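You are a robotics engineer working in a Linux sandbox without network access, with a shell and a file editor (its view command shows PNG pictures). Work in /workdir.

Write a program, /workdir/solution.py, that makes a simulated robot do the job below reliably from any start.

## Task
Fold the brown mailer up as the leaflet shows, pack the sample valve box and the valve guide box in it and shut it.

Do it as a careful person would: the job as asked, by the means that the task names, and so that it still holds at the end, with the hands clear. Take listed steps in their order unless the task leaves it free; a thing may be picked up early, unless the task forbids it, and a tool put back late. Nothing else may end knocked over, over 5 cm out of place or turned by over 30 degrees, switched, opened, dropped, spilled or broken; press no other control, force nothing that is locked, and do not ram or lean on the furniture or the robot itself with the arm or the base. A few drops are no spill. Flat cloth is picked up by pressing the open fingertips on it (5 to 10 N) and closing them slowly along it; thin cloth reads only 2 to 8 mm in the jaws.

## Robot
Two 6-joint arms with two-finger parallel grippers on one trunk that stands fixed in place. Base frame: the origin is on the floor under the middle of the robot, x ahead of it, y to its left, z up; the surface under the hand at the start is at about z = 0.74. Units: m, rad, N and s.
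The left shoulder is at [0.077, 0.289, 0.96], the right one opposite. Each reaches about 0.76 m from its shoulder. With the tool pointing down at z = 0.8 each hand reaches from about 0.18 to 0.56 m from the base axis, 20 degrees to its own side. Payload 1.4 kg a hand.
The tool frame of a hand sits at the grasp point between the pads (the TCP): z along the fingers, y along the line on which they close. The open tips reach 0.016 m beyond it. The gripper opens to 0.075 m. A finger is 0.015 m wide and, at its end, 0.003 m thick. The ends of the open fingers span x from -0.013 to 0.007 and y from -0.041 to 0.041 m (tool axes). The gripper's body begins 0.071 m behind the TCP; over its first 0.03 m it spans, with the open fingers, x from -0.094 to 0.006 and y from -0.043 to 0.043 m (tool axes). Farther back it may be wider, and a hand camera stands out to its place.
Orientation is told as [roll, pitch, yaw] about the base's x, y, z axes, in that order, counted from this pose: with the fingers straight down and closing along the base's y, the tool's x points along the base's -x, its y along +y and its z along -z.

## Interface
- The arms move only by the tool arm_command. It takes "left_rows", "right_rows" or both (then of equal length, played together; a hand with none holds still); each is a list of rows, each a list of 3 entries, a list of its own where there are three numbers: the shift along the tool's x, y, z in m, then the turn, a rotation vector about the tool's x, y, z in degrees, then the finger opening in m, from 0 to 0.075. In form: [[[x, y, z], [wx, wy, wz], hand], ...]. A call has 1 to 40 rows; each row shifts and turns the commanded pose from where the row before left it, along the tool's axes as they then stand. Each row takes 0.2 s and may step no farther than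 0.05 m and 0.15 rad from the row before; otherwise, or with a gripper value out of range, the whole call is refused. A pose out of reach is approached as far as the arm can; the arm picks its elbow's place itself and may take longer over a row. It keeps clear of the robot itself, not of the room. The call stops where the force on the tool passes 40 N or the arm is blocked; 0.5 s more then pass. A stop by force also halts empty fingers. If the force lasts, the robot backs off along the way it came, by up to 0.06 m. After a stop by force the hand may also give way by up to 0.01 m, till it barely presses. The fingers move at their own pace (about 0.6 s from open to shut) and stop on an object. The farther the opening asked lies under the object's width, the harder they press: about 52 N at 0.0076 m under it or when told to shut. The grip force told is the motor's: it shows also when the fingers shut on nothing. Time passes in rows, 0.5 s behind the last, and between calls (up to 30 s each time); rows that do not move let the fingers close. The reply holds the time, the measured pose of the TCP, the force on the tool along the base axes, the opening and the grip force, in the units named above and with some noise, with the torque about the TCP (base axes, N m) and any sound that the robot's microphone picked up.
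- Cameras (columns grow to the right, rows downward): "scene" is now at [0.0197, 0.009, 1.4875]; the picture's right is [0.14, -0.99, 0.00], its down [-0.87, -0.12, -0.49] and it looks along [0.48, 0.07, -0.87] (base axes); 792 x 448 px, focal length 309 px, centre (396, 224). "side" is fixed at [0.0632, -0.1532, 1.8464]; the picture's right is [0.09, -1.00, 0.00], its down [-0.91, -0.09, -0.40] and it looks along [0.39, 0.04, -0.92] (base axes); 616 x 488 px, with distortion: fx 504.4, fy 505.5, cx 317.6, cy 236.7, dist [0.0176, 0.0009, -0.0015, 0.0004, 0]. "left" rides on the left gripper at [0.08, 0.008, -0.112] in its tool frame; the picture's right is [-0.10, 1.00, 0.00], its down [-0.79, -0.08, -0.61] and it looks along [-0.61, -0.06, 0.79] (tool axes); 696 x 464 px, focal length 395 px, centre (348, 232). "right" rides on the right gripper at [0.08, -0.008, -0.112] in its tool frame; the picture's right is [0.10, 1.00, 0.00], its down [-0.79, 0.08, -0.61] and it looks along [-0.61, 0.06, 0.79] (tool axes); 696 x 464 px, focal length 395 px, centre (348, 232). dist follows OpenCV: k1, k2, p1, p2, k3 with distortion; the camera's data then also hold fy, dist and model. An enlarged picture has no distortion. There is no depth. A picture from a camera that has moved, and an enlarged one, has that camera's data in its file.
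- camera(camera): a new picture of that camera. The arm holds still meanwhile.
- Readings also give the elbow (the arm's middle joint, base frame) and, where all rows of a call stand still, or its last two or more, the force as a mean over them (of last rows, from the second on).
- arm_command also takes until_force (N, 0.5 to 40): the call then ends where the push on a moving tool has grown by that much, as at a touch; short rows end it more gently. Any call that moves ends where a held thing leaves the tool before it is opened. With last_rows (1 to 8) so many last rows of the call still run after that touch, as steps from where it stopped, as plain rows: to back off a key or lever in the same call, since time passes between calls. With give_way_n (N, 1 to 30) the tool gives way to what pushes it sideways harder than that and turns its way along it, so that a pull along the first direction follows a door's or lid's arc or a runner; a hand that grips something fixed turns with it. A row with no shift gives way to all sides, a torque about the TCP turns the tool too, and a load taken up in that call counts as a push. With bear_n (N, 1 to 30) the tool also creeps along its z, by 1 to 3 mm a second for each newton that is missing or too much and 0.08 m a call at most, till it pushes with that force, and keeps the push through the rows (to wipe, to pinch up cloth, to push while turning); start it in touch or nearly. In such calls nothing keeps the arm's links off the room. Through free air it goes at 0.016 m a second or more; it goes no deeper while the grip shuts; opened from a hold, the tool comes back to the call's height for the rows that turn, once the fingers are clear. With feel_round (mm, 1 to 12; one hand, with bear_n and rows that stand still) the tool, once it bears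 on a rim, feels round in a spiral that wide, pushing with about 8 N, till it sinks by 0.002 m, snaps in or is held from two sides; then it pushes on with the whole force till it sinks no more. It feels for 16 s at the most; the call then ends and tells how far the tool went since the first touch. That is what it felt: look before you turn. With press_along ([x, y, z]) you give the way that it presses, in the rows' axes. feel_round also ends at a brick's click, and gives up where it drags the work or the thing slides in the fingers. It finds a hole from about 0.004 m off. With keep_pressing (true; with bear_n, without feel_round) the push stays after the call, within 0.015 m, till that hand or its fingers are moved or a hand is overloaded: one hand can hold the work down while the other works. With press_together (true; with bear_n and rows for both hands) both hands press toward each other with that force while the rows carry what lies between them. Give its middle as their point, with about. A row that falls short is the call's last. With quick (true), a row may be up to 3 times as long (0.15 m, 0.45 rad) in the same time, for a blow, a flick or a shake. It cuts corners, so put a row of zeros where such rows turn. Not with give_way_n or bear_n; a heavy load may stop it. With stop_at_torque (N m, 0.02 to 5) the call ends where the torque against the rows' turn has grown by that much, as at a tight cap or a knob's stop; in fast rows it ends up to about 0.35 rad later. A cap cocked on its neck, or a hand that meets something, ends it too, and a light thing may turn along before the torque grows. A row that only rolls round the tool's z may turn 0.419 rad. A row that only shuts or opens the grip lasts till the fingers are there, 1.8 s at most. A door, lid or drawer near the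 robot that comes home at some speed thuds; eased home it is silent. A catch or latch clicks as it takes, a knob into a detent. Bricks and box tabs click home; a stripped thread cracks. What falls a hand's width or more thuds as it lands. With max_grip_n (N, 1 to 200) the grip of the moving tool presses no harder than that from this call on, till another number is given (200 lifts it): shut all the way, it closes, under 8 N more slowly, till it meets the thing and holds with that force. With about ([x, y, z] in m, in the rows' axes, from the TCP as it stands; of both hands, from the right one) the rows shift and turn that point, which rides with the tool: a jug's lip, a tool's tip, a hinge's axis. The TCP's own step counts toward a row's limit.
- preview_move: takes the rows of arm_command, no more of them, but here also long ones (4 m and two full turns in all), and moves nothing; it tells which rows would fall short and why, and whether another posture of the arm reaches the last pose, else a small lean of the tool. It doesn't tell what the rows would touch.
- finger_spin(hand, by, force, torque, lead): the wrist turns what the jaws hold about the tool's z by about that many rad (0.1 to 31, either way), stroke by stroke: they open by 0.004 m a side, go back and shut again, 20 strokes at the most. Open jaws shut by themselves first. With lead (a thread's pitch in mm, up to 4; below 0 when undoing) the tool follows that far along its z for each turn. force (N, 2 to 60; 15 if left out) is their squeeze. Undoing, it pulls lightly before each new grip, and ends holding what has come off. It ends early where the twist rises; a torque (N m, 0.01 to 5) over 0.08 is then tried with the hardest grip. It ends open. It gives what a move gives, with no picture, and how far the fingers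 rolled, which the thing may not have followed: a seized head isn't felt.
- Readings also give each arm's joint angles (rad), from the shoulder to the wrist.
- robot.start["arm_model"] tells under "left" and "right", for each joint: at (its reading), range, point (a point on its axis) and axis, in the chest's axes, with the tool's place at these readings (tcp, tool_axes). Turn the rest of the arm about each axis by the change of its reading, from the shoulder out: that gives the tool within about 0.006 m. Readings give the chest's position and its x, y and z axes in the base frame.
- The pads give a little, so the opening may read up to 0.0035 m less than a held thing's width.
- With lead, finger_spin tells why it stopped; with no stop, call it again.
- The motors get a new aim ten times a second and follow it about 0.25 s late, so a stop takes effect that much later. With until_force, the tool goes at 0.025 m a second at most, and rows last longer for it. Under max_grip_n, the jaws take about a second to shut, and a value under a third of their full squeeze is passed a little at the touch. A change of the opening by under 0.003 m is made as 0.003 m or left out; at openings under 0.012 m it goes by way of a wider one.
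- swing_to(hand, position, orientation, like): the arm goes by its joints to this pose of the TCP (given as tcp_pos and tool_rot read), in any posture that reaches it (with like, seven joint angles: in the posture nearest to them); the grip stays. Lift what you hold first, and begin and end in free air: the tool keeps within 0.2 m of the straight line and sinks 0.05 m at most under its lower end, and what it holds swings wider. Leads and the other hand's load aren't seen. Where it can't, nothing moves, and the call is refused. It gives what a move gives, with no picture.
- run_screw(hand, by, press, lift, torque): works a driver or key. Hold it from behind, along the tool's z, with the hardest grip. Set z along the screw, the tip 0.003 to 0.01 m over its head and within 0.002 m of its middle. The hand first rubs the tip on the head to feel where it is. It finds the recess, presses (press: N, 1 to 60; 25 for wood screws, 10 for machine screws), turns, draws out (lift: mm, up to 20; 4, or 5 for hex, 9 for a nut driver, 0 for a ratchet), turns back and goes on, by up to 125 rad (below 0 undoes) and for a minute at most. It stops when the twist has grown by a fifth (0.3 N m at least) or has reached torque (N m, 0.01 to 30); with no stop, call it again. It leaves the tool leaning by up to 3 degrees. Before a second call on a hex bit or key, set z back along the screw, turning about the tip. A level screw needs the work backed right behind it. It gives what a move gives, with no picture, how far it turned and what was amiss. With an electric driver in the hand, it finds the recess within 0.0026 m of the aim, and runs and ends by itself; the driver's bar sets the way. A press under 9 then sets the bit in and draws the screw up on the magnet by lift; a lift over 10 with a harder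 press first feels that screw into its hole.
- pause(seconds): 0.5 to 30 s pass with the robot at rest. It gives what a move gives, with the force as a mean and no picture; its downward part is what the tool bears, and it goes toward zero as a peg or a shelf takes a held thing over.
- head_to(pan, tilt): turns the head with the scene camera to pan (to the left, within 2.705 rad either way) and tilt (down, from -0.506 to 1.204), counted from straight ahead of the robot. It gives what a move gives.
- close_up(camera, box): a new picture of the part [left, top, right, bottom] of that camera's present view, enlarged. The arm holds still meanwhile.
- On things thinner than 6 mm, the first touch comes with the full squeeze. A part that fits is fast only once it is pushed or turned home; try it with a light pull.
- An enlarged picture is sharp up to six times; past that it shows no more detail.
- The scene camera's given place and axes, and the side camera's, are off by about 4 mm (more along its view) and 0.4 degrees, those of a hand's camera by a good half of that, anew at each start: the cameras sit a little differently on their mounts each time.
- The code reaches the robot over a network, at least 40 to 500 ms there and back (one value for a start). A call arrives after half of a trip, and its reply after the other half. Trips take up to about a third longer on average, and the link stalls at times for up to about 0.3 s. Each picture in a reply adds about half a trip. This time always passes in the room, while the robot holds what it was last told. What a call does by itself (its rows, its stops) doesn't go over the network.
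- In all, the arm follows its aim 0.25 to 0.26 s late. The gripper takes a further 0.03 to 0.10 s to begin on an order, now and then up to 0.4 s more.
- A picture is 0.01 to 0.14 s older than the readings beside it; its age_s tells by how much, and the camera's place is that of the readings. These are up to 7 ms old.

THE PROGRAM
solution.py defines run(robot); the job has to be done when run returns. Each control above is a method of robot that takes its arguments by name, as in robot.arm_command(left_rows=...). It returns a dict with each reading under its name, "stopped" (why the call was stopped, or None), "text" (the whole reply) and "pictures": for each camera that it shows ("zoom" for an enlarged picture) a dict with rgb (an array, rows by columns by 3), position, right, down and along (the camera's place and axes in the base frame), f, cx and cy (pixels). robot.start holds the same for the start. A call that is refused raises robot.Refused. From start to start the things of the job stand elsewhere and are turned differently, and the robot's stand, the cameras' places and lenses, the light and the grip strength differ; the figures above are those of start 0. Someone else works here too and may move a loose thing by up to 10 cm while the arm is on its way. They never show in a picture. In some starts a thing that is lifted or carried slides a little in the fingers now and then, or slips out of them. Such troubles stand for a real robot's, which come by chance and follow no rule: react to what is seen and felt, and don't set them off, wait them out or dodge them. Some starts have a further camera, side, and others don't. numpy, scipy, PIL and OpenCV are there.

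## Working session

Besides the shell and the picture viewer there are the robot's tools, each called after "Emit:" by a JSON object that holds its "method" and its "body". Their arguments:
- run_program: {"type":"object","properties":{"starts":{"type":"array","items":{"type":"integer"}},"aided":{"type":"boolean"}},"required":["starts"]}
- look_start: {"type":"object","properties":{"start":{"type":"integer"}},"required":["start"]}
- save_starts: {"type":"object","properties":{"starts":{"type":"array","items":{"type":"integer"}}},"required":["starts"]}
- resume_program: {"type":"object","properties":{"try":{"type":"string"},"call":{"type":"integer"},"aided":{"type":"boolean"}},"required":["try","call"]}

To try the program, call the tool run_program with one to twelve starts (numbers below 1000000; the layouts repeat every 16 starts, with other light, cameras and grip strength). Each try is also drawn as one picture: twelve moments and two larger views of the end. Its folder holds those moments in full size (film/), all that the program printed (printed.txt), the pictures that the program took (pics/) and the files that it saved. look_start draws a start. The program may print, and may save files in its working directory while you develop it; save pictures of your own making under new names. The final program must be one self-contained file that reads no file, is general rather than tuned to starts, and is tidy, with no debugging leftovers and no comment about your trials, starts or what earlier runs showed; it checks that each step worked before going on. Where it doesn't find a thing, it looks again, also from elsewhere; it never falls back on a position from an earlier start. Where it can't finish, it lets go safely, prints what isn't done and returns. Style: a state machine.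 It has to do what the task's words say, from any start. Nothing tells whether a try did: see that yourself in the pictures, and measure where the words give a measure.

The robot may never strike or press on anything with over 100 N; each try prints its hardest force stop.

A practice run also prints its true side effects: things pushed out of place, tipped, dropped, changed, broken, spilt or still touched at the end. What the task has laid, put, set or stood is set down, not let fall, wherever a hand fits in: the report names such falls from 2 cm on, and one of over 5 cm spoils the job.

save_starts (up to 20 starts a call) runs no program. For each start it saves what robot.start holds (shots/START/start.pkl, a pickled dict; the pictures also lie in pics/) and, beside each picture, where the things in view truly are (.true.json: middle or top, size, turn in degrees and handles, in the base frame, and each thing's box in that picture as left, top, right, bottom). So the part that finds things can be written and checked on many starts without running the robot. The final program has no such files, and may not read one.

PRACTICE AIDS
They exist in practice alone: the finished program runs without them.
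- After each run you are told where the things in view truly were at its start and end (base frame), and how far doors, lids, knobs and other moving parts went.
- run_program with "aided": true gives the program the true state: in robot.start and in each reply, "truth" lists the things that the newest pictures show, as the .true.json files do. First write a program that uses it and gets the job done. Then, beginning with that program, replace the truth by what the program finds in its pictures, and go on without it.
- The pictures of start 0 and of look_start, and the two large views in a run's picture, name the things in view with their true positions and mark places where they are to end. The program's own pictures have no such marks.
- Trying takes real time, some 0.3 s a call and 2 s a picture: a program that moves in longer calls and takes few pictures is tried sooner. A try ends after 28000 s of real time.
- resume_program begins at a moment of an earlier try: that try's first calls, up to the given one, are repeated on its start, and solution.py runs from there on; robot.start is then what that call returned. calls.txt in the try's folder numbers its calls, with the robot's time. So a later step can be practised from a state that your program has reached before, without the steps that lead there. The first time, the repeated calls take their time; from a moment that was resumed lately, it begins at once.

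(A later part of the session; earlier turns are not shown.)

```bash
cd /workdir; cat job.py
```

```text
# ---------------------------------------------------------------- the job

X, Y, UP = np.eye(3)
SIZES = {'sample valve box': np.array([0.125, 0.036, 0.034]), 'valve guide box': np.array([0.070, 0.042, 0.020])}
PARKS = {'sample valve box': (0.53, 0.44), 'valve guide box': (0.39, -0.47)}
BERTHS = {'valve guide box': (0.028, 20), 'sample valve box': (-0.019, 0)}  # place in the tray, and degrees of tip
CREASE = 1.1  # N m that it takes to fold a metre of crease
LID = ('L', 'T', 'lW', 'rW')
LID_LEFT = on_table([0.35, 0.02, 0.0])
LID_AWAY = on_table([0.38, 0.0, -np.pi / 2])
# The fingertip's way behind an ear: the ear's angle, the spot on the flat blank, and the hand's heading, lean and roll.
EAR_WAYS = {'B': [(-8, 130, 76, 25, 52, 70), (45, 130, 82, 40, 53, 60), (85, 130, 86, 60, 52, 40), (105, 130, 84, 70, 47, 25),
                  (125, 129, 77, 80, 46, 12), (142, 129, 71, 88, 46, 2)],
            'F': [(-8, 134, 73, 10, 52, 0), (50, 134, 78, 10, 52, 0), (100, 130, 90, 2, 52, 0), (141, 129, 90, -7, 52, 0)]}
# The way of two fingertips that shut the lid: angles of lid and tuck flap, mm from their hinge on each, and the push.
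LID_WAY = [(-3, 86, -3, 44, 0), (0, 104, 13, 44, 2), (4, 116, 22, 42, 4), (18, 117, 28, 40, 4), (32, 117, 32, 38, 4), (44, 116, 38, 38, 3.5),
           (52, 118, 50, 37, 3), (59, 120, 54, 35, 3), (66, 116, 54, 33, 3), (70, 96, 54, 34, 2), (74, 45, 36, 42, 3), (82, 20, 30, 45, 4),
           (90, 8, 28, 45, 9)]


def steps(a, b, by):
    return np.linspace(a, b, int(np.ceil(abs(b - a) / by)) + 1)


class Hands(Rig):
    """What the hands can do to the mailer and the two boxes."""

    def __init__(self, robot):
        super().__init__(robot)
        self.M = None
        self.angles = {}
        self.boxes = {}

    def panels(self, M, names):
        """Blocks round some panels of the mailer at M."""
        blocks, places = [], frames(self.angles)
        for name in names:
            outline = np.array(PANELS[name][3]) / 1000
            low, high = outline.min(0), outline.max(0)
            blocks.append((M @ places[name] @ pose([*(low + high) / 2, 0.0015]), [*(high - low) / 2, 0.002]))
        return blocks

    def obstacles(self):
        return [(T, SIZES[name] / 2) for name, T in self.boxes.items()] + ([] if self.M is None else self.panels(self.M, PANELS))

    def at(self, point, z, y, touch=(0, 0)):
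        """A tool pose from a fingertip place in the mailer's axes, in mm."""
        return self.M @ aimed(np.array(point) / 1000, z, y, np.array(touch) / 1000)

    def pause(self, seconds):
        self.take(self.robot.pause(seconds=seconds))

    def press(self, spots, force, spot=(0, 0)):
        """Set hovering fingertips down gently at their poses and bear on them."""
        self.move({a: [raised(T, 0.007)] for a, T in spots.items()})
        self.settle(list(spots), 0.002)
        self.move({a: [raised(T, -0.002), Go(T, None, -force * UP, spot)] for a, T in spots.items()}, 0.022)

    def pin(self, arm, point, z, y, opening=0.07, force=20):
        """Hold the card down with both fingertips."""
        T = max((self.at(point, z, np.multiply(y, flip)) for flip in (1, -1)),
                key=lambda T: self.ease(arm, [T, raised(T, 0.09)], opening))
        self.travel(arm, raised(T, 0.09), opening)
        self.press({arm: T}, force)

    def unpin(self, arm):
        self.move({arm: [arm.goal(), raised(arm.goal(), 0.09)]})

    def stroke(self, arm, points):
        """Poses that lead the shut fingertips over points, as many of them as are in easy reach."""
        best = (0, 0, [])
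        blocks = STAND + [self.leaflet] + [(T, SIZES[name] / 2) for name, T in self.boxes.items()]
        for lean, roll in ((3, 0), (3, 1), (3, -1), (18, 1), (18, -1), (32, 1), (32, -1)):
            way = []
            for p in points:
                away = unit((p - [0.06, 0.3 * arm.s, 0]) * [1, 1, 0])
                T = aimed(p, leaning(lean, away), np.cross(UP, away)) @ pose([0, 0, 0], Rz(roll * np.pi / 2))
                joints = [arm.joints_for(raised(T, h)) for h in (0, 0.05)]
                if min(map(slack, joints)) < 0.08 or min(gap(*balls(arm, q, 0), blocks) for q in joints) < 0.005:
                    break
                way.append(T)
            best = max(best, (len(way), -lean, way), key=lambda b: b[:2])
        return best[2]

    def slide_blank(self, goal):
        """Catch the flat blank between two fingertips in opposite nooks and slide it towards goal, as far as one stroke gets."""
        start, end = flat_of(self.M), flat_of(goal)
        end[2] = start[2] + (end[2] - start[2] + np.pi) % (2 * np.pi) - np.pi
        places = [on_table(start + (end - start) * u) for u in np.linspace(0, 1, 13)]
        best = (0, None)
        for one, two in (((145, -62), (-145, 62)), ((145, 62), (-145, -62)), ((87, 228), (-145, -62)), ((-87, 228), (145, -62))):
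            for nooks in ((one, two), (two, one)):
                ways = [self.stroke(a, [apply(M, [x / 1000, y / 1000, 0.001]) for M in places])
                        for a, (x, y) in zip((self.left, self.right), nooks)]
                count = 0
                for A, B in zip(*ways):
                    (a, ra), (b, rb) = balls(self.left, self.left.joints_for(A), 0), balls(self.right, self.right.joints_for(B), 0)
                    if (norm(a[:, None] - b, axis=2) - ra[:, None] - rb).min() < 0.03:
                        break
                    count += 1
                best = max(best, (count, [w[:count] for w in ways], nooks), key=lambda b: b[0])
        if best[0] < 3:
            raise Stuck('the hands do not reach the blank')
        count, ways, nooks = best
        plans, landings, ends = {}, {}, {}
        for arm, way, facing, nook in zip((self.left, self.right), ways, ways[::-1], nooks):
            outward = np.r_[np.sign(nook), 0] * 0.009
            landings[arm] = pose(places[0][:3, :3] @ outward) @ way[0]
            ends[arm] = pose(places[count - 1][:3, :3] @ outward) @ way[-1]
            plans[arm] = [Go(T, None, 4 * unit((U - T)[:3, 3]) - 4 * UP) for T, U in zip(way, facing)]
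            self.travel(arm, raised(landings[arm], 0.04), 0.0)
        self.press(landings, 4)
        self.move(plans, [0.02, 0.06], rest=2)
        self.move({a: [T, raised(T, 0.05)] for a, T in ends.items()}, [0.03, 0.1])
        self.M = places[count - 1]

    def wall_grasp(self, x, lean, flip, upright=84):
        """A tool pose, in the mailer's axes, that has the front wall's top between the fingertips."""
        return frames({'F': upright})['F'] @ aimed([x, -0.101, 0.0015], [np.sin(rad(lean)), np.cos(rad(lean)), 0], UP * flip)

    def pinch(self, arm, T, near, force=0):
        self.travel(arm, near, 0.04)
        self.move({arm: [T]})
        self.settle([arm], 0.002)
        self.move({arm: [Go(T, 0.0)]}, rest=5, max_grip_n=35)
        if force:
            self.move({arm: [Go(T, None, -force * UP)]})

    def let_go(self, arm, away=None):
        T = arm.goal()
        self.move({arm: [T, Go(T, 0.03)]}, rest=2, max_grip_n=200)
        self.move({arm: [backed(T, 0.05) if away is None else away]})

    def hold_front(self, arm, x=0.05):
        """Hold the mailer down by its upright front wall, from the arm's own side."""
        T = self.M @ self.wall_grasp(-x * arm.s, 42 * arm.s, arm.s, self.angles['F'])
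        self.pinch(arm, T, raised(T, 0.045), 12)

    def turn_tray(self, goal):
        """Take the mailer by its upright front wall and slide it to goal."""
        start, end = flat_of(self.M), flat_of(goal)
        places = [on_table(start + (end - start) * u) for u in np.linspace(0, 1, 9)]
        options = []
        for arm, x, lean, flip in itertools.product(self.arms.values(), (-0.06, -0.03, 0.03, 0.06), (0, 15, -15, 30, -30), (1, -1)):
            way = [M @ self.wall_grasp(x, lean, flip, 80) for M in places]
            ease = self.ease(arm, way + [raised(way[0], 0.045), raised(way[-1], 0.045)], 0.04)
            if ease > 0:
                room = min(gap(*(b[10:] for b in balls(arm, arm.joints_for(T), 0)), self.panels(M, LID)) for M, T in zip(places, way))
                options.append((min(ease, 8 * room), arm, way))
        if not options:
            raise Stuck('no hand can turn the mailer')
        _, arm, way = max(options, key=lambda o: o[0])
        self.go_home(self.other(arm))
        self.pinch(arm, way[0], raised(way[0], 0.045))
        self.move({arm: [raised(T, 0.001) for T in way]}, 0.08, rest=2)
        self.M = goal
        self.let_go(arm)

    def ease(self, arm, poses, grip=0.0):
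        """How easily the arm takes these poses: under zero, it cannot."""
        joints = [arm.joints_for(T) for T in poses]
        spare = min(map(slack, joints))
        if spare < 0.02:
            return -1.0
        return min(spare - 0.02, 5 * min(gap(*balls(arm, q, grip), STAND + [self.leaflet]) for q in joints))

    def crease(self, hinges, out, length, roll=38, weight=22, squeeze=11):
        """Break a flat flap's crease: one fingertip stands behind the hinge, the other grips the edge and the hand rolls."""
        out = np.array([*out, 0.0])
        wide, tight = min(75, length + 14), length + 6

        def poses(hinge, flip):
            def hand(degrees, height, width):
                z, y = leaning(degrees, out), leaning(degrees + 90, out)
                return self.at([*hinge, 3 + height] - 6 * out, z, y * flip, (0, -flip * width / 2))
            return (hand(-4, 40, wide), hand(-4, 0, wide), hand(-4, 0, tight), hand(roll, 0, tight - 2), hand(roll, 0, 75),
                    backed(hand(roll, 30, 75), 0.02))

        arm, (above, down, shut, rolled, end, away), flip = max(
            ((a, poses(h, f), f) for a in self.arms.values() for h in hinges for f in (1, -1)), key=lambda option: self.ease(*option[:2], 0.075))
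        push = -weight * UP, (0, -flip * tight / 2000)
        self.go_home(self.other(arm))
        self.travel(arm, above, wide / 1000)
        self.press({arm: down}, weight, push[1])
        self.move({arm: [Go(shut, (tight - 6) / 1000, *push)]}, rest=4, max_grip_n=squeeze)
        self.move({arm: [Go(rolled, None, *push)]}, 0.09, rest=4)
        self.move({arm: [Go(end, 0.075, *push)]}, rest=2, max_grip_n=200)
        self.move({arm: [end, away]})

    def behind(self, panel, angles, point, z, y, force, opening=0.0, spot=(0, 0)):
        """The fingertip pushing on the outer face of a panel, at a point given as on the flat blank."""
        F = frames({**self.angles, **angles})[panel]
        p = apply(F, [point[0] / 1000, point[1] / 1000, -0.002])
        p[2] = max(p[2], 0.002)
        return Go(self.M @ aimed(p, z, y, spot), opening, self.M[:3, :3] @ F[:3, 2] * force, spot)

    def wedge(self, arm, T, out):
        """Slide the fingertips along the bench under a flap's raised edge, to T."""
        before = pose(self.M[:3, :3] @ out * 0.035) @ T
        self.travel(arm, raised(before, 0.04), 0.0)
        self.press({arm: before}, 2)
        self.move({arm: [Go(T, None, -2 * UP)]}, 0.05)

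    def raise_wall(self, arm, wall, x, arc, hold=12):
        """Push the front or back wall up and well beyond upright; arc lists (degrees, mm from the hinge)."""
        out = Y if wall == 'B' else -Y
        arc = [(a, np.interp(a, *zip(*arc))) for a in np.unique(np.r_[steps(arc[0][0], arc[-1][0], 10), [a for a, r in arc]])]
        way = max(([self.behind(wall, {wall: a}, (x, out[1] * (56.5 + r)), leaning(52, -out), out * flip, CREASE * 180 / r * min(1, a / 15))
                    for a, r in arc] for flip in (1, -1)), key=lambda w: self.ease(arm, [go.pose for go in w]))
        self.wedge(arm, way[0].pose, out)
        self.move({arm: way})
        self.pause(hold)
        self.move({arm: [backed(way[-1].pose, 0.13)]})
        self.angles[wall] = 87

    def fold_ear(self, arm, wall, hold=11):
        """Push an ear on the arm's side round its upright hinge, well beyond square; low down, so that its wall stays put."""
        side, back, ear = -arm.s, (1 if wall == 'B' else -1), arm.name[0] + wall + 'E'
        table, way = np.array(EAR_WAYS[wall]), []
        for a in steps(table[0, 0], table[-1, 0], 15):
            out, height, heading, lean, roll = (np.interp(a, table[:, 0], column) for column in table.T[1:])
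            towards = -side * np.cos(rad(heading)) * X + np.sin(rad(heading)) * Y
            z = leaning(lean, towards)
            way.append(self.behind(ear, {ear: a}, (side * out, back * height), z, turn(z * side * rad(roll)) @ np.cross(UP, towards),
                                   CREASE * 57 / 40 * (a > 0)))
        ready = pose(self.M[:3, :3] @ Y * back * 0.012) @ way[0].pose
        self.travel(arm, pose(self.M[:3, :3] @ [side * 0.04, 0, 0.02]) @ ready, 0.0)
        self.move({arm: [ready]}, 0.07)
        self.settle([arm], 0.002)
        self.move({arm: way})
        self.pause(hold)
        self.move({arm: [go.pose for go in way[:5:-1]] + [raised(backed(way[6].pose, 0.04), 0.03)]})
        self.angles[ear] = 90

    def stand_back(self, arm):
        """Bring the back wall upright, by a push behind the lid's wing."""
        side, wing = -arm.s, arm.name[0] + 'W'
        towards = -side * np.cos(rad(15)) * X + np.sin(rad(15)) * Y
        way = [self.behind(wing, {'B': a}, (side * 115, 175), leaning(60, towards), side * towards, 0) for a in (56, 70, 82, 94)]
        aside = pose(self.M[:3, :3] @ X * side * 0.05)
        self.travel(arm, aside @ way[0].pose, 0.0)
        self.move({arm: way}, 0.07, rest=3)
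        self.move({arm: [way[2].pose, aside @ way[2].pose]})
        self.angles['B'] = 86

    def roll_side(self, arm, holder):
        """Raise the side wall on the arm's side, roll its inner half over the ears and pinch it home."""
        side, key = -arm.s, arm.name[0]
        def hand(outer, top, inward, forward, along, opening=0.0):
            R = Rx(rad(forward)) @ Ry(side * rad(inward))
            angles = {key + 'O': outer, key + 'T': min(top / 2, 90), key + 'I': top - min(top / 2, 90)}
            force = CREASE * 110 / (42 if top else 112) * min(1, outer / 15)
            spot = (0.006 * forward / 40, side * opening / 2)
            return self.behind(key + 'I', angles, (side * np.interp(outer, (20, 90), (212, 205)), along), R @ -UP, R @ -X, force, opening, spot)
        rise = [hand(a, 0, np.interp(a, (30, 90), (52, 35)), np.interp(a, (20, 90), (0, 25)), -30) for a in steps(0, 90, 10)]
        over = [hand(90, a, np.interp(a, (0, 70), (35, 0)), np.interp(a, (0, 60), (25, 40)), np.interp(a, (0, 80), (-30, 0)))
                for a in steps(10, 80, 10)]
        astride = [hand(90, a, 0, 40, np.interp(a, (80, 155), (0, 20)), w / 1000) for a, w in ((80, 56), (95, 58), (115, 52), (135, 42), (155, 28), (172, 15))]
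        held, self.clicks = holder.goal(), 0
        edge = self.M @ pose([-side * 0.093, 0, 0])
        self.move({holder: [held, edge @ pose([0, 0, 0], Ry(-side * rad(5.5))) @ inv(edge) @ held]}, 0.05)
        self.wedge(arm, rise[0].pose, side * X)
        self.move({holder: [held, Go(held, None, -16 * UP)]}, 0.05)
        self.move({arm: rise})
        self.move({arm: over}, 0.08)
        self.move({arm: astride[:1]}, 0.025)
        self.move({arm: astride[1:3]}, 0.025)
        self.move({arm: astride[3:]}, 0.025)
        show(self, 'closing', arm)
        self.latch(arm)

    def latch(self, arm):
        """Press on the doubled side wall's top with the palm and close the fingers lightly on it, until the tabs click."""
        side, key = -arm.s, arm.name[0]
        T = self.M @ aimed([side * 0.088, 0.024, 0.012], leaning(46, Y), -X, (0.006, 0))
        self.move({arm: [Go(raised(T, 0.012), 0.017)]}, 0.03, rest=2)
        self.move({arm: [Go(T, None, -4 * UP), Go(T, None, -10 * UP)]}, 0.02, rest=1)
        for opening, outward, down in ((0.0125, 4, 10), (0.0095, 8, 12), (0.009, 9, 14), (0.0, 0, 22)):
            self.move({arm: [Go(T, opening, self.M[:3, 0] * side * outward - down * UP)]}, rest=4)
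            show(self, 'w%.1f' % (1000 * opening), arm, only=['B', 'F'] + [key + k for k in 'OTI'])
            if self.clicks:
                break
        self.move({arm: [Go(T, 0.0125, -12 * UP), Go(raised(T, -0.002), None, -17 * UP)]}, 0.02, rest=2)
        self.move({arm: [raised(T, 0.004), Go(raised(T, 0.004), 0.03)]}, rest=2)
        self.move({arm: [raised(T, 0.08)]})
        self.angles.update({key + 'O': 90, key + 'T': 90, key + 'I': 90})

    def push_round(self, arm, way, free, hold=11):
        """Push a panel round its hinge till it stops, keep it there, and come back.

        The way has a place for each few degrees, the first `free` of them short of the panel. The fingertip's measured
        place tells how far the panel has got and whether the push suffices. The other hand takes the reaction."""
        holder = self.other(arm)
        held, bearing = holder.goal(), holder.wrench[:3]
        tips = [apply(go.pose, [*go.spot, TIP]) for go in way]
        last, at, gain, stalls = len(way) - 1, free, 0.7, 0
        self.move({arm: [go.pose for go in way[:free]]})
        while at < last and stalls < (2 if at > 0.86 * last else 6):
            goal, force = min(at + 4, last), gain * way[at].force
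            reaction = Go(held, None, bearing - force, torque=np.cross(apply(held, [0, 0, TIP]) - tips[at], force))
            self.move({arm: [way[goal]._replace(force=force)], holder: [reaction]})
            tip = apply(arm.tool(), [*way[goal].spot, TIP])
            now = min(range(max(free, at - 6), min(at + 12, last) + 1), key=lambda k: abs(unit(way[k].force) @ (tip - tips[k])))
            pass
            gain = np.clip(gain + 0.1 * (goal - 1 - now), 0.5, 1.8)
            at, stalls = max(at, now), (stalls + 1) * (now <= at)
        show(self, 'peak', arm, holder, only=self.watch)
        if at > 0.8 * last:
            self.pause(hold)
        back = way[at:last // 2:-3] or [way[at]]
        self.move({arm: [go.pose for go in back] + [backed(back[-1].pose, 0.06)], holder: [Go(held, None, bearing)]})
        if at <= 0.8 * last:
            raise Stuck('a flap jams')

    def hold_lid(self, arm):
        """Hold the upright lid from the arm's side, across its flat wing."""
        T = self.M @ frames(self.angles)['L'] @ aimed([-arm.s * 0.064, 0.182, 0.0015], [arm.s * 0.9, -0.43, 0], UP * arm.s)
        self.pinch(arm, T, backed(T, 0.09))

    def fold_tuck(self, arm):
        """Push the tuck flap of the upright lid over, well beyond square."""
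        side = -arm.s
        way = [self.behind('T', {'T': a}, (side * 15, 273), leaning(35, -side * X), -side * Y, 1.4 * CREASE * 154 / 44, spot=(0.004, 0))
               for a in steps(0, 124, 4)]
        self.travel(arm, raised(way[0].pose, 0.05), 0.0)
        self.push_round(arm, way, 4)
        self.angles['T'] = 90

    def fold_wing(self, arm):
        """Push the lid's wing on the arm's side round its upright hinge, well beyond square; low down, so that the lid stays up."""
        side, wing, way = -arm.s, arm.name[0] + 'W', []
        for a in steps(-20, 160, 4):
            towards = Rz(-side * rad(np.interp(a, (60, 160), (15, 48)))) @ X * -side
            way.append(self.behind(wing, {wing: a}, (side * 124, 166), leaning(62, towards), side * towards, 1.2 * CREASE * 100 / 42,
                                   spot=(np.interp(a, (20, 160), (0.006, -0.003)), 0)))
        self.travel(arm, pose(self.M[:3, 0] * side * 0.04) @ way[0].pose, 0.0)
        self.push_round(arm, way, 5)
        self.angles[wing] = 90

    def astride_lid(self, arm, lid, tuck, on_lid, on_tuck, force):
        """One fingertip on the lid and the other on the tuck flap, so many mm from the hinge between them."""
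        places, side = frames({**self.angles, 'L': lid, 'T': tuck}), -arm.s
        back = apply(places['L'], [side * 0.015, 0.2291 - on_lid / 1000, 0])
        span = back - apply(places['T'], [side * 0.015, 0.2291 + on_tuck / 1000, 0])
        spot = (0.004, -side * norm(span) / 2)
        z = np.cross(unit(span), X) - 0.45 * side * X
        return Go(self.M @ aimed(back, z, -side * span, spot), norm(span), -force * UP, spot)

    def shut(self, arm):
        """Fold the lid down between two fingertips that keep the tuck flap bent in, so that it enters behind the front wall."""
        way = [self.astride_lid(arm, *row) for row in LID_WAY]
        self.travel(arm, raised(way[0].pose, 0.025), way[0].grip)
        self.move({arm: way[:1]})
        self.settle([arm], 0.002)
        for go, row in zip(way[1:], LID_WAY[1:]):
            self.move({arm: [go]}, 0.05)
            show(self, 'lid%d' % row[0], arm, only=['L', 'T', 'lW', 'rW'])
        self.pause(10)
        T = arm.goal()
        self.move({arm: [T, raised(T, 0.06)]}, 0.04)
        self.angles.update(L=90, T=90)

    def carry(self, arm, name, goals, narrow=False):
        """Take a box across its width and set it down at one of these poses."""
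        B, size = self.boxes[name], SIZES[name]
        best = (np.inf, None)
        for pitch, tilt, flip in itertools.product((0, 15, -15, 30, -30, 45, -45), (0, 12, -12, 24, -24), (1, -1)):
            R = Rx(rad(tilt)) @ Ry(rad(pitch))
            grasp = aimed(UP * (size[2] / 2 - 0.014 + 0.012 * abs(np.sin(rad(tilt)))), R @ -UP, R @ Y * flip)
            cost = abs(pitch) / 30 + abs(tilt) / 8
            ease = self.ease(arm, [B @ grasp, backed(B @ grasp, 0.06)], 0.075) if cost - 0.6 < best[0] else -1
            for G in goals if ease > 0.02 else ():
                way = [G @ grasp, backed(G @ grasp, 0.08)]
                spare = min(ease, self.ease(arm, way, 0.05), 0.6)
                if spare > 0.02 and cost - spare < best[0] and way[0][2, 0] < (0.1 if narrow else 0.6):
                    best = (cost - spare, grasp, G)
        if best[1] is None:
            raise Stuck('the %s is out of reach' % name)
        _, grasp, G = best
        T = B @ grasp
        self.travel(arm, backed(T, 0.06), 0.075)
        self.move({arm: [T]})
        self.settle([arm], 0.002)
        self.move({arm: [Go(T, 0.0)]}, rest=7, max_grip_n=12)
        show(self, 'taken f%.0f' % self.reply[arm.name + '_finger_force'], arm, only=[])
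        del self.boxes[name]
        arm.cargo = np.array([[*apply(inv(grasp), X * x), norm(size[1:]) / 2, 0] for x in np.linspace(-0.42, 0.42, 5) * size[0]])
        self.move({arm: [raised(T, 0.045)]})
        T, over, lowered = (G @ pose([0, 0, height]) @ grasp for height in (0, 0.092, 0.015))
        beside = pose(self.M[:3, 0] * -arm.s * 0.23) @ over
        way = [raised(beside, -0.045), beside, over] if narrow else [raised(T, 0.045)]
        self.travel(arm, way[0])
        self.move({arm: way + [lowered]}, 0.09)
        arm.cargo = arm.cargo[:0]
        self.settle([arm], 0.0015)
        self.move({arm: [raised(T, -0.002)]}, 0.02)
        show(self, 'set', arm, only=[])
        self.move({arm: [Go(raised(T, -0.001), size[1] + 0.009)]}, rest=3, max_grip_n=200)
        self.move({arm: [raised(T, 0.015), raised(backed(T, 0.07), 0.015)]}, [0.04, 0.1])
        self.boxes[name] = on_table(flat_of(G)) @ pose([0, 0, size[2] / 2])

    def park(self, arm, name):
        self.carry(arm, name, [pose([*PARKS[name], TABLE + SIZES[name][2] / 2], Rz(a)) for a in np.arange(0, 2 * np.pi, np.pi / 8)])

    def pack(self, arm, name):
        """Set a box into the tray, tipped a little about its length so that the hand clears the nearer wall."""
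        (length, width, height), (y, tip) = SIZES[name], BERTHS[name]
        edge = np.sign(tip) * width / 2
        G = self.M @ pose([-arm.s * (0.125 - length) / 2.2, y - edge, 0.003], Rx(rad(tip))) @ pose([0, edge, height / 2])
        self.carry(arm, name, [G, G @ pose([0, 0, 0], Rz(np.pi))], True)

    def viewpoints(self, arm, count):
        """Hand camera poses round the flat blank that differ much in all joints."""
        chance, found = np.random.default_rng(1), []
        other = self.other(arm)
        others, blocks = balls(other, other.q, other.width), [BENCH, self.leaflet] + self.obstacles()
        for _ in range(1500):
            z = leaning(chance.uniform(0, 60), Rz(chance.uniform(0, 7)) @ X)
            R = aimed([0, 0, 0], z, Rz(chance.uniform(0, 7)) @ X)[:3, :3]
            target = apply(self.M, [0, 0.03, 0]) + [*chance.uniform(-0.04, 0.04, 2), 0]
            T = pose(target - R @ (arm.mount[:3, 3] + unit([-0.4, 0, 0.9]) * chance.uniform(0.26, 0.32)), R)
            q = arm.joints_for(T)
            if slack(q) > 0.1 and (R @ unit([-0.4, 0, 0.9]))[2] < -0.6 and self.room(arm, q, 0.075, blocks, others) > 0.03:
                found.append((q, T))
        chosen = found[:1]
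        while len(chosen) < min(count, len(found)):
            chosen.append(max(found, key=lambda f: min(norm((f[0] - c[0]) * [2, 2, 1.5, 1, 1, 0.5]) for c in chosen)))
        return [T for q, T in sorted(chosen, key=lambda c: c[0][5])]

    def learn_arm(self, arm, count):
        """Find the arm's errors from hand camera pictures of the flat blank."""
        views = []
        for T in self.viewpoints(arm, count):
            if self.way_to(arm, T, 0.075) is None:
                continue
            self.travel(arm, T, 0.075)
            self.pause(0.5)
            c = self.picture(arm.name)
            guess = inv(arm.camera_at(arm.q, arm.way)) @ self.M
            seen, weight, points, _ = fit_flat(c, guess) if len(views) < 3 else fit_flat(c, guess, (0.01, 0.03), (20, 12, 6, 4, 4))
            if points > 60:
                views.append((arm.q.copy(), arm.way.copy(), seen, weight))
                fit = calibrate(arm, views, self.M, 0.0003)
        self.go_home(arm)
        return len(views), fit.cost

    def head_view(self, centre, half):
        """An enlarged head camera picture round a point."""
        c = self.head
        Xc = apply(inv(campose(c)), centre)
        (u, v), (h, w) = pix(c, Xc), c['shape']
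        du = c['f'] * half / Xc[2]
        box = [max(0, u - du), max(0, v - du * 0.8), min(w, u + du), min(h, v + du * 0.8)]
        return self.robot.close_up(camera='scene', box=[int(b) for b in box])['pictures']['zoom']

    def survey(self):
        self.go_home(*sorted(self.arms.values(), key=lambda a: -abs(a.goal()[1, 3])))
        self.take(self.robot.head_to(pan=0.0, tilt=1.08))
        c = self.picture('scene')
        self.head = {**{k: v for k, v in c.items() if k != 'rgb'}, 'shape': c['rgb'].shape[:2]}
        M, _ = find_blank([c])
        seen = fit_flat(c, inv(campose(c)) @ M, (0.01, 0.02), (8, 6, 4, 3))[0]
        self.M = on_table(flat_of(campose(c) @ seen))
        c = self.head_view(apply(self.M, [0, 0.06, 0]), 0.33)
        seen = fit_flat(c, seen, (0.005, 0.008), (10, 6, 4, 3))[0]
        self.M = on_table(flat_of(campose(c) @ seen))
        self.eye = self.M @ inv(seen)

    def see_flat(self):
        c = self.head_view(apply(self.M, [0, 0.06, 0]), 0.33)
        seen = fit_flat(c, inv(self.eye) @ self.M, (0.02, 0.05), (30, 20, 10, 6, 4, 3))[0]
        self.M = on_table(flat_of(self.eye @ seen))
        self.eye = self.M @ inv(seen)
```

```bash
cd /workdir; cat dev.py; echo ------; cat exp.py; echo -----; cat exp1.py; echo -----; cat tail.py; echo ----; cat L.py; echo ----; cat lv.py; echo; cat v.sh; cat last.sh; echo; cat fake.py
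```

```text
import pickle
np.set_printoptions(precision=3,suppress=True,linewidth=200)
def P(*a): print(*a,file=open('out.txt','a'))
class Spy:
    def __init__(s,robot,n=0,known=None): s.r=robot; s.n=n; s.start=robot.start; s.Refused=robot.Refused; s.known=known or {}; s.t=0; s.g=None; s.log=[]; s.note(robot.start); s.tag=''
    def note(s,r):
        for t in r.get('truth',[]): s.known[t['name']]=t
        s.truth=list(s.known.values())
    def __getattr__(s,k):
        f=getattr(s.r,k)
        def g(**kw):
            s.n+=1; r=f(**kw); s.note(r); s.t=r.get('t',s.t)
            for a in r:
                if a in('stopped','text','t','taken','truth','pictures','chest position','chest axes','head pan, tilt','stops so far') or a.startswith('left') or a.startswith('right') or 'times' in a: continue
                P('  ~',s.n,a,str(r[a])[:70])
            if s.g is not None and 'left_tcp_pos' in r:
                h={}
                for n,a in s.g.arms.items(): h[n]=(a.tool_at(inverse(a.s,told_pose(r,n)),a.way),r[n+'_grip_width'],a.goal(),r[n+'_wrist_force'],r[n+'_finger_force'])
                pickle.dump(dict(n=s.n,hands=h,truth=s.truth,M=s.g.M,tag=s.tag,t=s.t,raw={n:(inverse(a.s,a.told),inverse(a.s,told_pose(r,n)),r[n+'_wrist_force'],r[n+'_torque']) for n,a in s.g.arms.items()}),open('log.pkl','ab'))
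            return r
        return g
SHORT={'front wall':'F','back wall':'B','lid':'L','tuck flap':'T','front ear':'FE','back ear':'BE','outer wall':'O','wall top':'T','inner wall':'I','lid wing':'W'}
def truth_angles(tr):
    o={}
    for t in tr:
        if 'now' in t:
            n=t['name'][13:]; p=''
            for w in('left ','right '):
                if n.startswith(w): p=w[0]; n=n[len(w):]
            o[p+SHORT.get(n,n)]=t['now']
    return o
def truth_M(tr):
    t=[t for t in tr if t['name']=='brown mailer']
    return on_table([*t[0]['centre'][:2],rad(t[0]['yaw'])]) if t else None
def truth_boxes(tr): return {t['name']:pose(t['centre'],Rz(rad(t['yaw']))) for t in tr if t['name'] in('sample valve box','valve guide box')}
def angs(tr,only=None):
    o=['%s=%.0f'%kv for kv in sorted(truth_angles(tr).items()) if abs(kv[1])>1.5 and (only is None or kv[0] in only)]
    return ' '.join(o+['M(%d %d %d)%d/%d'%(t['centre'][0]*1e3,t['centre'][1]*1e3,t['centre'][2]*1e3-741,t['yaw'],t['tilt']) for t in tr if t['name']=='brown mailer'])
def axes(z,y):
    z=unit(z); x=unit(np.cross(y,z)); return np.column_stack([x,np.cross(z,x),z])
def tip(M,p,z,y,off=0,ox=0):
    R=axes(z,y); return M@pose(np.array(p)/1000-R@[ox/1000,off/1000,0.015],R)
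def show(g,tag,*arms,only=None):
    o='%d %s'%(g.robot.n,tag); g.robot.tag=tag
    for a in arms:
        e=(g.M[:3,:3].T@(a.tool()[:3,3]-a.goal()[:3,3])*1000).round().astype(int)
        o+=' %s e%s F%s w%.0f'%(a.name[0],e,(g.M[:3,:3].T@a.force).round().astype(int),a.width*1000)
    P(o,angs(g.robot.truth,only))
def save(g,tag):
    r=g.robot
    pickle.dump((r.n,r.known,{k:v for k,v in g.__dict__.items() if k not in('arms','left','right','robot','reply')},{n:a.__dict__ for n,a in g.arms.items()}),open('st_%s.pkl'%tag,'wb')); P('== saved',tag,'call',r.n,'t',r.t)
def load(robot,run,tag,cls=None):
    n,known,d,arms=pickle.load(open('/workdir/runs/%s/st_%s.pkl'%(run,tag),'rb')); cls=cls or Hands; g=cls.__new__(cls); g.__dict__.update(d); g.robot=Spy(robot,n,known); g.arms={}; g.reply=robot.start
    for k,v in arms.items(): a=Arm.__new__(Arm); a.__dict__.update(v); g.arms[k]=a
    g.left,g.right=g.arms['left'],g.arms['right']; g.robot.g=g
    for a in g.arms.values(): a.__dict__.setdefault('wrench',np.zeros(6)); a.__dict__.setdefault('cargo',np.zeros((0,5)))
    g.__dict__.setdefault('carrying',False); g.__dict__.setdefault('clicks',0)
    g.__dict__.setdefault('leaflet',(pose([0.698,-0.425,0.873],Rz(rad(-94))),[0.21,0.097,0.133])); return g
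def fresh(robot,cls=None):
    g=(cls or Hands)(Spy(robot)); g.robot.g=g; return g
def cheat(g):
    """take the mailer's place (shifted by the known frame offset) and angles from the truth"""
    g.angles=truth_angles(g.robot.truth); g.M=g.shift@truth_M(g.robot.truth)
------
def run(robot):
    g=load(robot,'051_start13','V'); L,R=g.left,g.right; g.boxes={}
    def look(tag):
        g.go_home(); g.picture('scene'); cheat(g); show(g,tag,only=['L','T','lW','rW','B','F']); save(g,tag)
    g.shut(L); look('Z')
    g.head_view(apply(g.M,[0,0,0.06]),0.2)
-----
def run(robot):
    g=fresh(robot); L,R=g.left,g.right
    def look(tag):
        g._t=tag; g.picture('scene'); cheat(g); show(g,tag)
    g.survey(); P('M',flat_of(g.M),flat_of(truth_M(g.robot.truth)))
    g.shift=g.M@inv(truth_M(g.robot.truth)); g.boxes={k:g.shift@v for k,v in truth_boxes(g.robot.truth).items()}
    for t in g.robot.truth:
        if 'leaflet' in t['name']: g.leaflet=(pose(t['centre'],Rz(rad(t['yaw']))),[0.21,0.097,0.133])
    for a in(L,R): P('cal',g.learn_arm(a,4))
    g.park(L,'sample valve box'); g.go_home(L); g.park(R,'valve guide box'); show(g,'parked'); save(g,'P')
    for k in range(3):
        d=flat_of(inv(LID_LEFT)@g.M)
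        if norm(d[:2])<0.015 and abs(d[2])<0.06: break
        g.slide_blank(LID_LEFT); P('bel',flat_of(g.M)); g.go_home(); g.survey(); P('seen',flat_of(g.M)); show(g,'drag')
    for a in(L,R): P('cal',g.learn_arm(a,8))
    g.picture('scene'); g.shift=g.M@inv(truth_M(g.robot.truth)); save(g,'A')
    g.crease([(35,-56.5),(-35,-56.5)],(0,-1),63); g.go_home(); look('Fcrease')
    g.crease([(0,229.1),(30,229.1),(-30,229.1)],(0,1),56); g.go_home(); look('Tcrease'); save(g,'C')
    g.pin(L,(0,12,3),leaning(45,-Y),X); show(g,'pin',L)
    g.raise_wall(R,'F',35,[(0,48),(160,46)]); show(g,'F',L,R); g.go_home(R); g.unpin(L); g.go_home(L); look('Fdone'); save(g,'F')
    g.pin(R,(188,0,3),leaning(40,Y),X,0.03); show(g,'pin',R)
    g.raise_wall(L,'B',45,[(0,208),(80,205),(100,55),(160,50)]); show(g,'B',L,R); g.go_home(L); g.unpin(R); g.go_home(R); look('Bdone'); save(g,'B')
    g.turn_tray(LID_AWAY); g.go_home(); look('turned'); save(g,'T')
-----
_run=run
def run(robot):
    import traceback
    try: _run(robot)
    except Exception as e: P('EXC',type(e).__name__,str(e)[:200],[(f.name,f.lineno) for f in traceback.extract_tb(e.__traceback__)][1:5])
----
from PIL import Image
import json,glob,time,sys
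for _f in('core','vis','job','dev','geo'): exec(open('/workdir/%s.py'%_f).read())
def loadpic(p):
    p=p.replace('.png',''); c=json.load(open(p+'.json')); c['rgb']=np.array(Image.open(p+'.png').convert('RGB')); return c
class R0: start={}; Refused=Exception
def ck(run,tag): return load(R0(),run,tag)
def over(c,v,M,ang):
    im=c['rgb'].copy(); l=paint(v,M,ang); e=(l!=np.roll(l,1,0))|(l!=np.roll(l,1,1)); im[e]=(255,0,255); return im
def cls(c,v):
    im=c['rgb']//4
    for m,col in((v.bench,(0,120,0)),(v.card,(200,160,100)),(v.white,(255,255,255)),(v.blue,(0,0,255)),(v.orange,(255,60,0))): im[m]=col
    return im
----
import sys,pickle
exec(open('/workdir/L.py').read())
exec(open('/workdir/geo.py').read())
exec(open('/workdir/dev.py').read())
def logs(d):
    f=open(d+'/log.pkl','rb'); o=[]
    while True:
        try: o.append(pickle.load(f))
        except EOFError: return o
if __name__=='__main__':
    import subprocess
    d=sys.argv[1] if len(sys.argv)>1 and sys.argv[1]!='-' else subprocess.check_output(['sh','last.sh']).decode().strip()
    if len(sys.argv)>2 and sys.argv[2][0]=='r':
        eye=eval(sys.argv[2][1:] or '(-650,-450,450)'); E={e['n']:e for e in logs(d)}; ims=[]
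        for n in map(int,sys.argv[3:]):
            e=E[max(k for k in E if k<=n)]; h={k:v[:2] for k,v in e['hands'].items()}; an=truth_angles(e['truth'])
            ims.append(render(h,e['M'],an,eye=eye,size=(420,320),f=900,text='%d %s'%(e['n'],e['tag']))); print(e['n'],clearances(h,e['M'],an))
        sheet(ims,3); sys.exit()
    a,b=(int(sys.argv[2]),int(sys.argv[3])) if len(sys.argv)>3 else (0,999)
    for e in logs(d):
        if a<=e['n']<=b:
            s='%d'%e['n']; Mi=inv(e['M'])
            for h,(T,w,G,F,ff) in e['hands'].items():
                if abs(T[1,3])<0.47 or T[2,3]<0.95: s+=' %s%s e%s F%s w%.0f'%(h[0],(apply(Mi@T,[0,0,TIP])*1000).round().astype(int),(Mi[:3,:3]@(T-G)[:3,3]*1000).round().astype(int),np.round(Mi[:3,:3]@F).astype(int),w*1000)
            print(s,angs(e['truth']))

cd /workdir; d=$(sh last.sh); echo $d $(tail -1 $d/calls.txt); cat $d/out.txt; grep -A12 Traceback $d/printed.txt | tail -4; [ -n "$1" ] && python3 mont.py /tmp/a.png ${2:-3} ${3:-0.7} $(ls $d/pics/*.png | tail -$1); true
ls -d /workdir/runs/* | sort | tail -1

# offline dry run: reach, ways and (with -c) clearances at the ends of calls
import sys,pickle,os,json
from PIL import Image
src=open('/workdir/solution.py').read(); G={'__name__':'x'}; exec(src,G); exec(open('/workdir/geo.py').read(),G); G['Image']=Image; globals().update({k:v for k,v in G.items() if k[:2]!='__'})
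G['P']=lambda *a:None
G['save']=lambda *a:None
G['cheat']=lambda g:g.angles.update({'Fdone':{'F':88},'Bdone':{'B':86}}.get(getattr(g,'_t',0),{}))
G['DRY']=True
def sh(g,tag,*a,**k): g.robot.tag=tag
G['show']=sh
os.chdir('/tmp'); os.path.exists('log.pkl') and os.remove('log.pkl')
class Refused(Exception): pass
class Fake:
    Refused=Refused
    def __init__(s,n):
        s.start=pickle.load(open('/workdir/shots/%d/start.pkl'%n,'rb'))
        t=json.load(open('/workdir/shots/%d/pics/000_scene.true.json'%n)); s.start['truth']=t if isinstance(t,list) else t['things']
        s.T={a:told_pose(s.start,a) for a in SIDE}; s.w={a:0.075 for a in SIDE}; s.g=None; s.seen={}
    def rep(s):
        r={'stopped':None,'t':0,'pictures':{**s.start['pictures'],'zoom':s.start['pictures']['scene']}}
        for a in SIDE:
            r[a+'_tcp_pos']=s.T[a][:3,3]; r[a+'_tool_rot']=Rotation.from_matrix(s.T[a][:3,:3]@DOWN).as_euler('xyz'); r[a+'_wrist_force']=[0,0,0]; r[a+'_grip_width']=s.w[a]; r[a+'_finger_force']=0; r[a+'_torque']=[0,0,0]
        return r
    def swing_to(s,hand,position,orientation,like):
        s.T[hand]=pose(position,Rotation.from_euler('xyz',orientation).as_matrix()@DOWN); return s.rep()
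    def arm_command(s,**k):
        for a in SIDE:
            for r in k.get(a+'_rows',[]):
                assert norm(r[0])<=0.05 and norm(rad(r[1]))<=0.15 and 0<=r[2]<=0.075,r
                s.T[a]=s.T[a]@twist(np.r_[r[0],rad(r[1])]); s.w[a]=r[2]
        return s.rep()
    def __getattr__(s,k): return lambda **kw:s.rep()
f=Fake(int(sys.argv[1]))
ol=G['load']
def ld(robot,*a,**k):
    f.start.pop('truth'); g=ol(robot,*a,**k)
    for n,arm in g.arms.items(): f.T[n]=arm.told.copy(); f.w[n]=arm.grip; arm.q=arm.aim.copy()
    return g
def sv(g):
    g.go_home()
    if g.M is None: g.M=truth_M(g.robot.truth)
G['Hands'].survey=sv; G['Hands'].learn_arm=lambda g,a,n:0; G['Hands'].see_flat=lambda g:0
G['load']=ld; G['LAG'][:]=0; G['PLAY'][:]=0
def tr(g,arm,T,*a,_o=G['Rig'].travel,**k):
    try: return _o(g,arm,T,*a,**k)
    except Stuck:
        q=arm.joints_for(T); print('goal',T[:3,3],'q',q,'slack',slack(q))
        if q is not None:
            o=g.other(arm); print('rooms',[round(gap(*balls(arm,q,0),[b]),3) for b in [BENCH,g.leaflet]+STAND],'obst',gap(*balls(arm,q,0),g.obstacles()),'all',g.room(arm,q,0,[g.leaflet],balls(o,o.q,o.width)))
        raise
G['Rig'].travel=tr
if len(sys.argv)>2:
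    REP={}; lim=float(sys.argv[2])/1000
    def fo(g,paths,*a,_o=G['Rig'].follow,**k):
        import inspect; st=inspect.stack(); fr=[x for x in st if x.function=='run'][0]; i=st.index(fr)
        key=(fr.lineno,st[i-1].function,'travel' if any(x.function in('travel','tr') for x in st) else '')
        if REP.get('key')!=key: flush(); REP['key']=key
        for marks in list(zip(*paths.values()))[::-1][::1 if not key[2] else 2]:
            h={n:(x.goal(),max(x.grip,0.003)) for n,x in g.arms.items()}
            for x,m in zip(paths,marks): h[x.name]=(x.tool_at(m[0],np.zeros(6)),m[1])
            for kk,v in clearances(h,g.M,g.angles,lim).items():
                if kk[0] in[x.name[0] for x in paths] or kk[2]=='LEFT': REP.setdefault('c',{})[kk]=min(v,REP.get('c',{}).get(kk,99))
        return _o(g,paths,*a,**k)
    def flush():
        if REP.get('c'): print(*REP['key'],' '.join('%s.%s/%s=%d'%(*k,v) for k,v in REP['c'].items() if not(k[1]=='tip' and k[2] in('table','base'))))
        REP.clear()
    G['Rig'].follow=fo
    import atexit; atexit.register(flush)
try: G['_run'](f); print('dry run ok')
except Stuck as e:
    import traceback; print('STUCK',e,[(x.name,x.lineno) for x in traceback.extract_tb(e.__traceback__)][1:5])
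```

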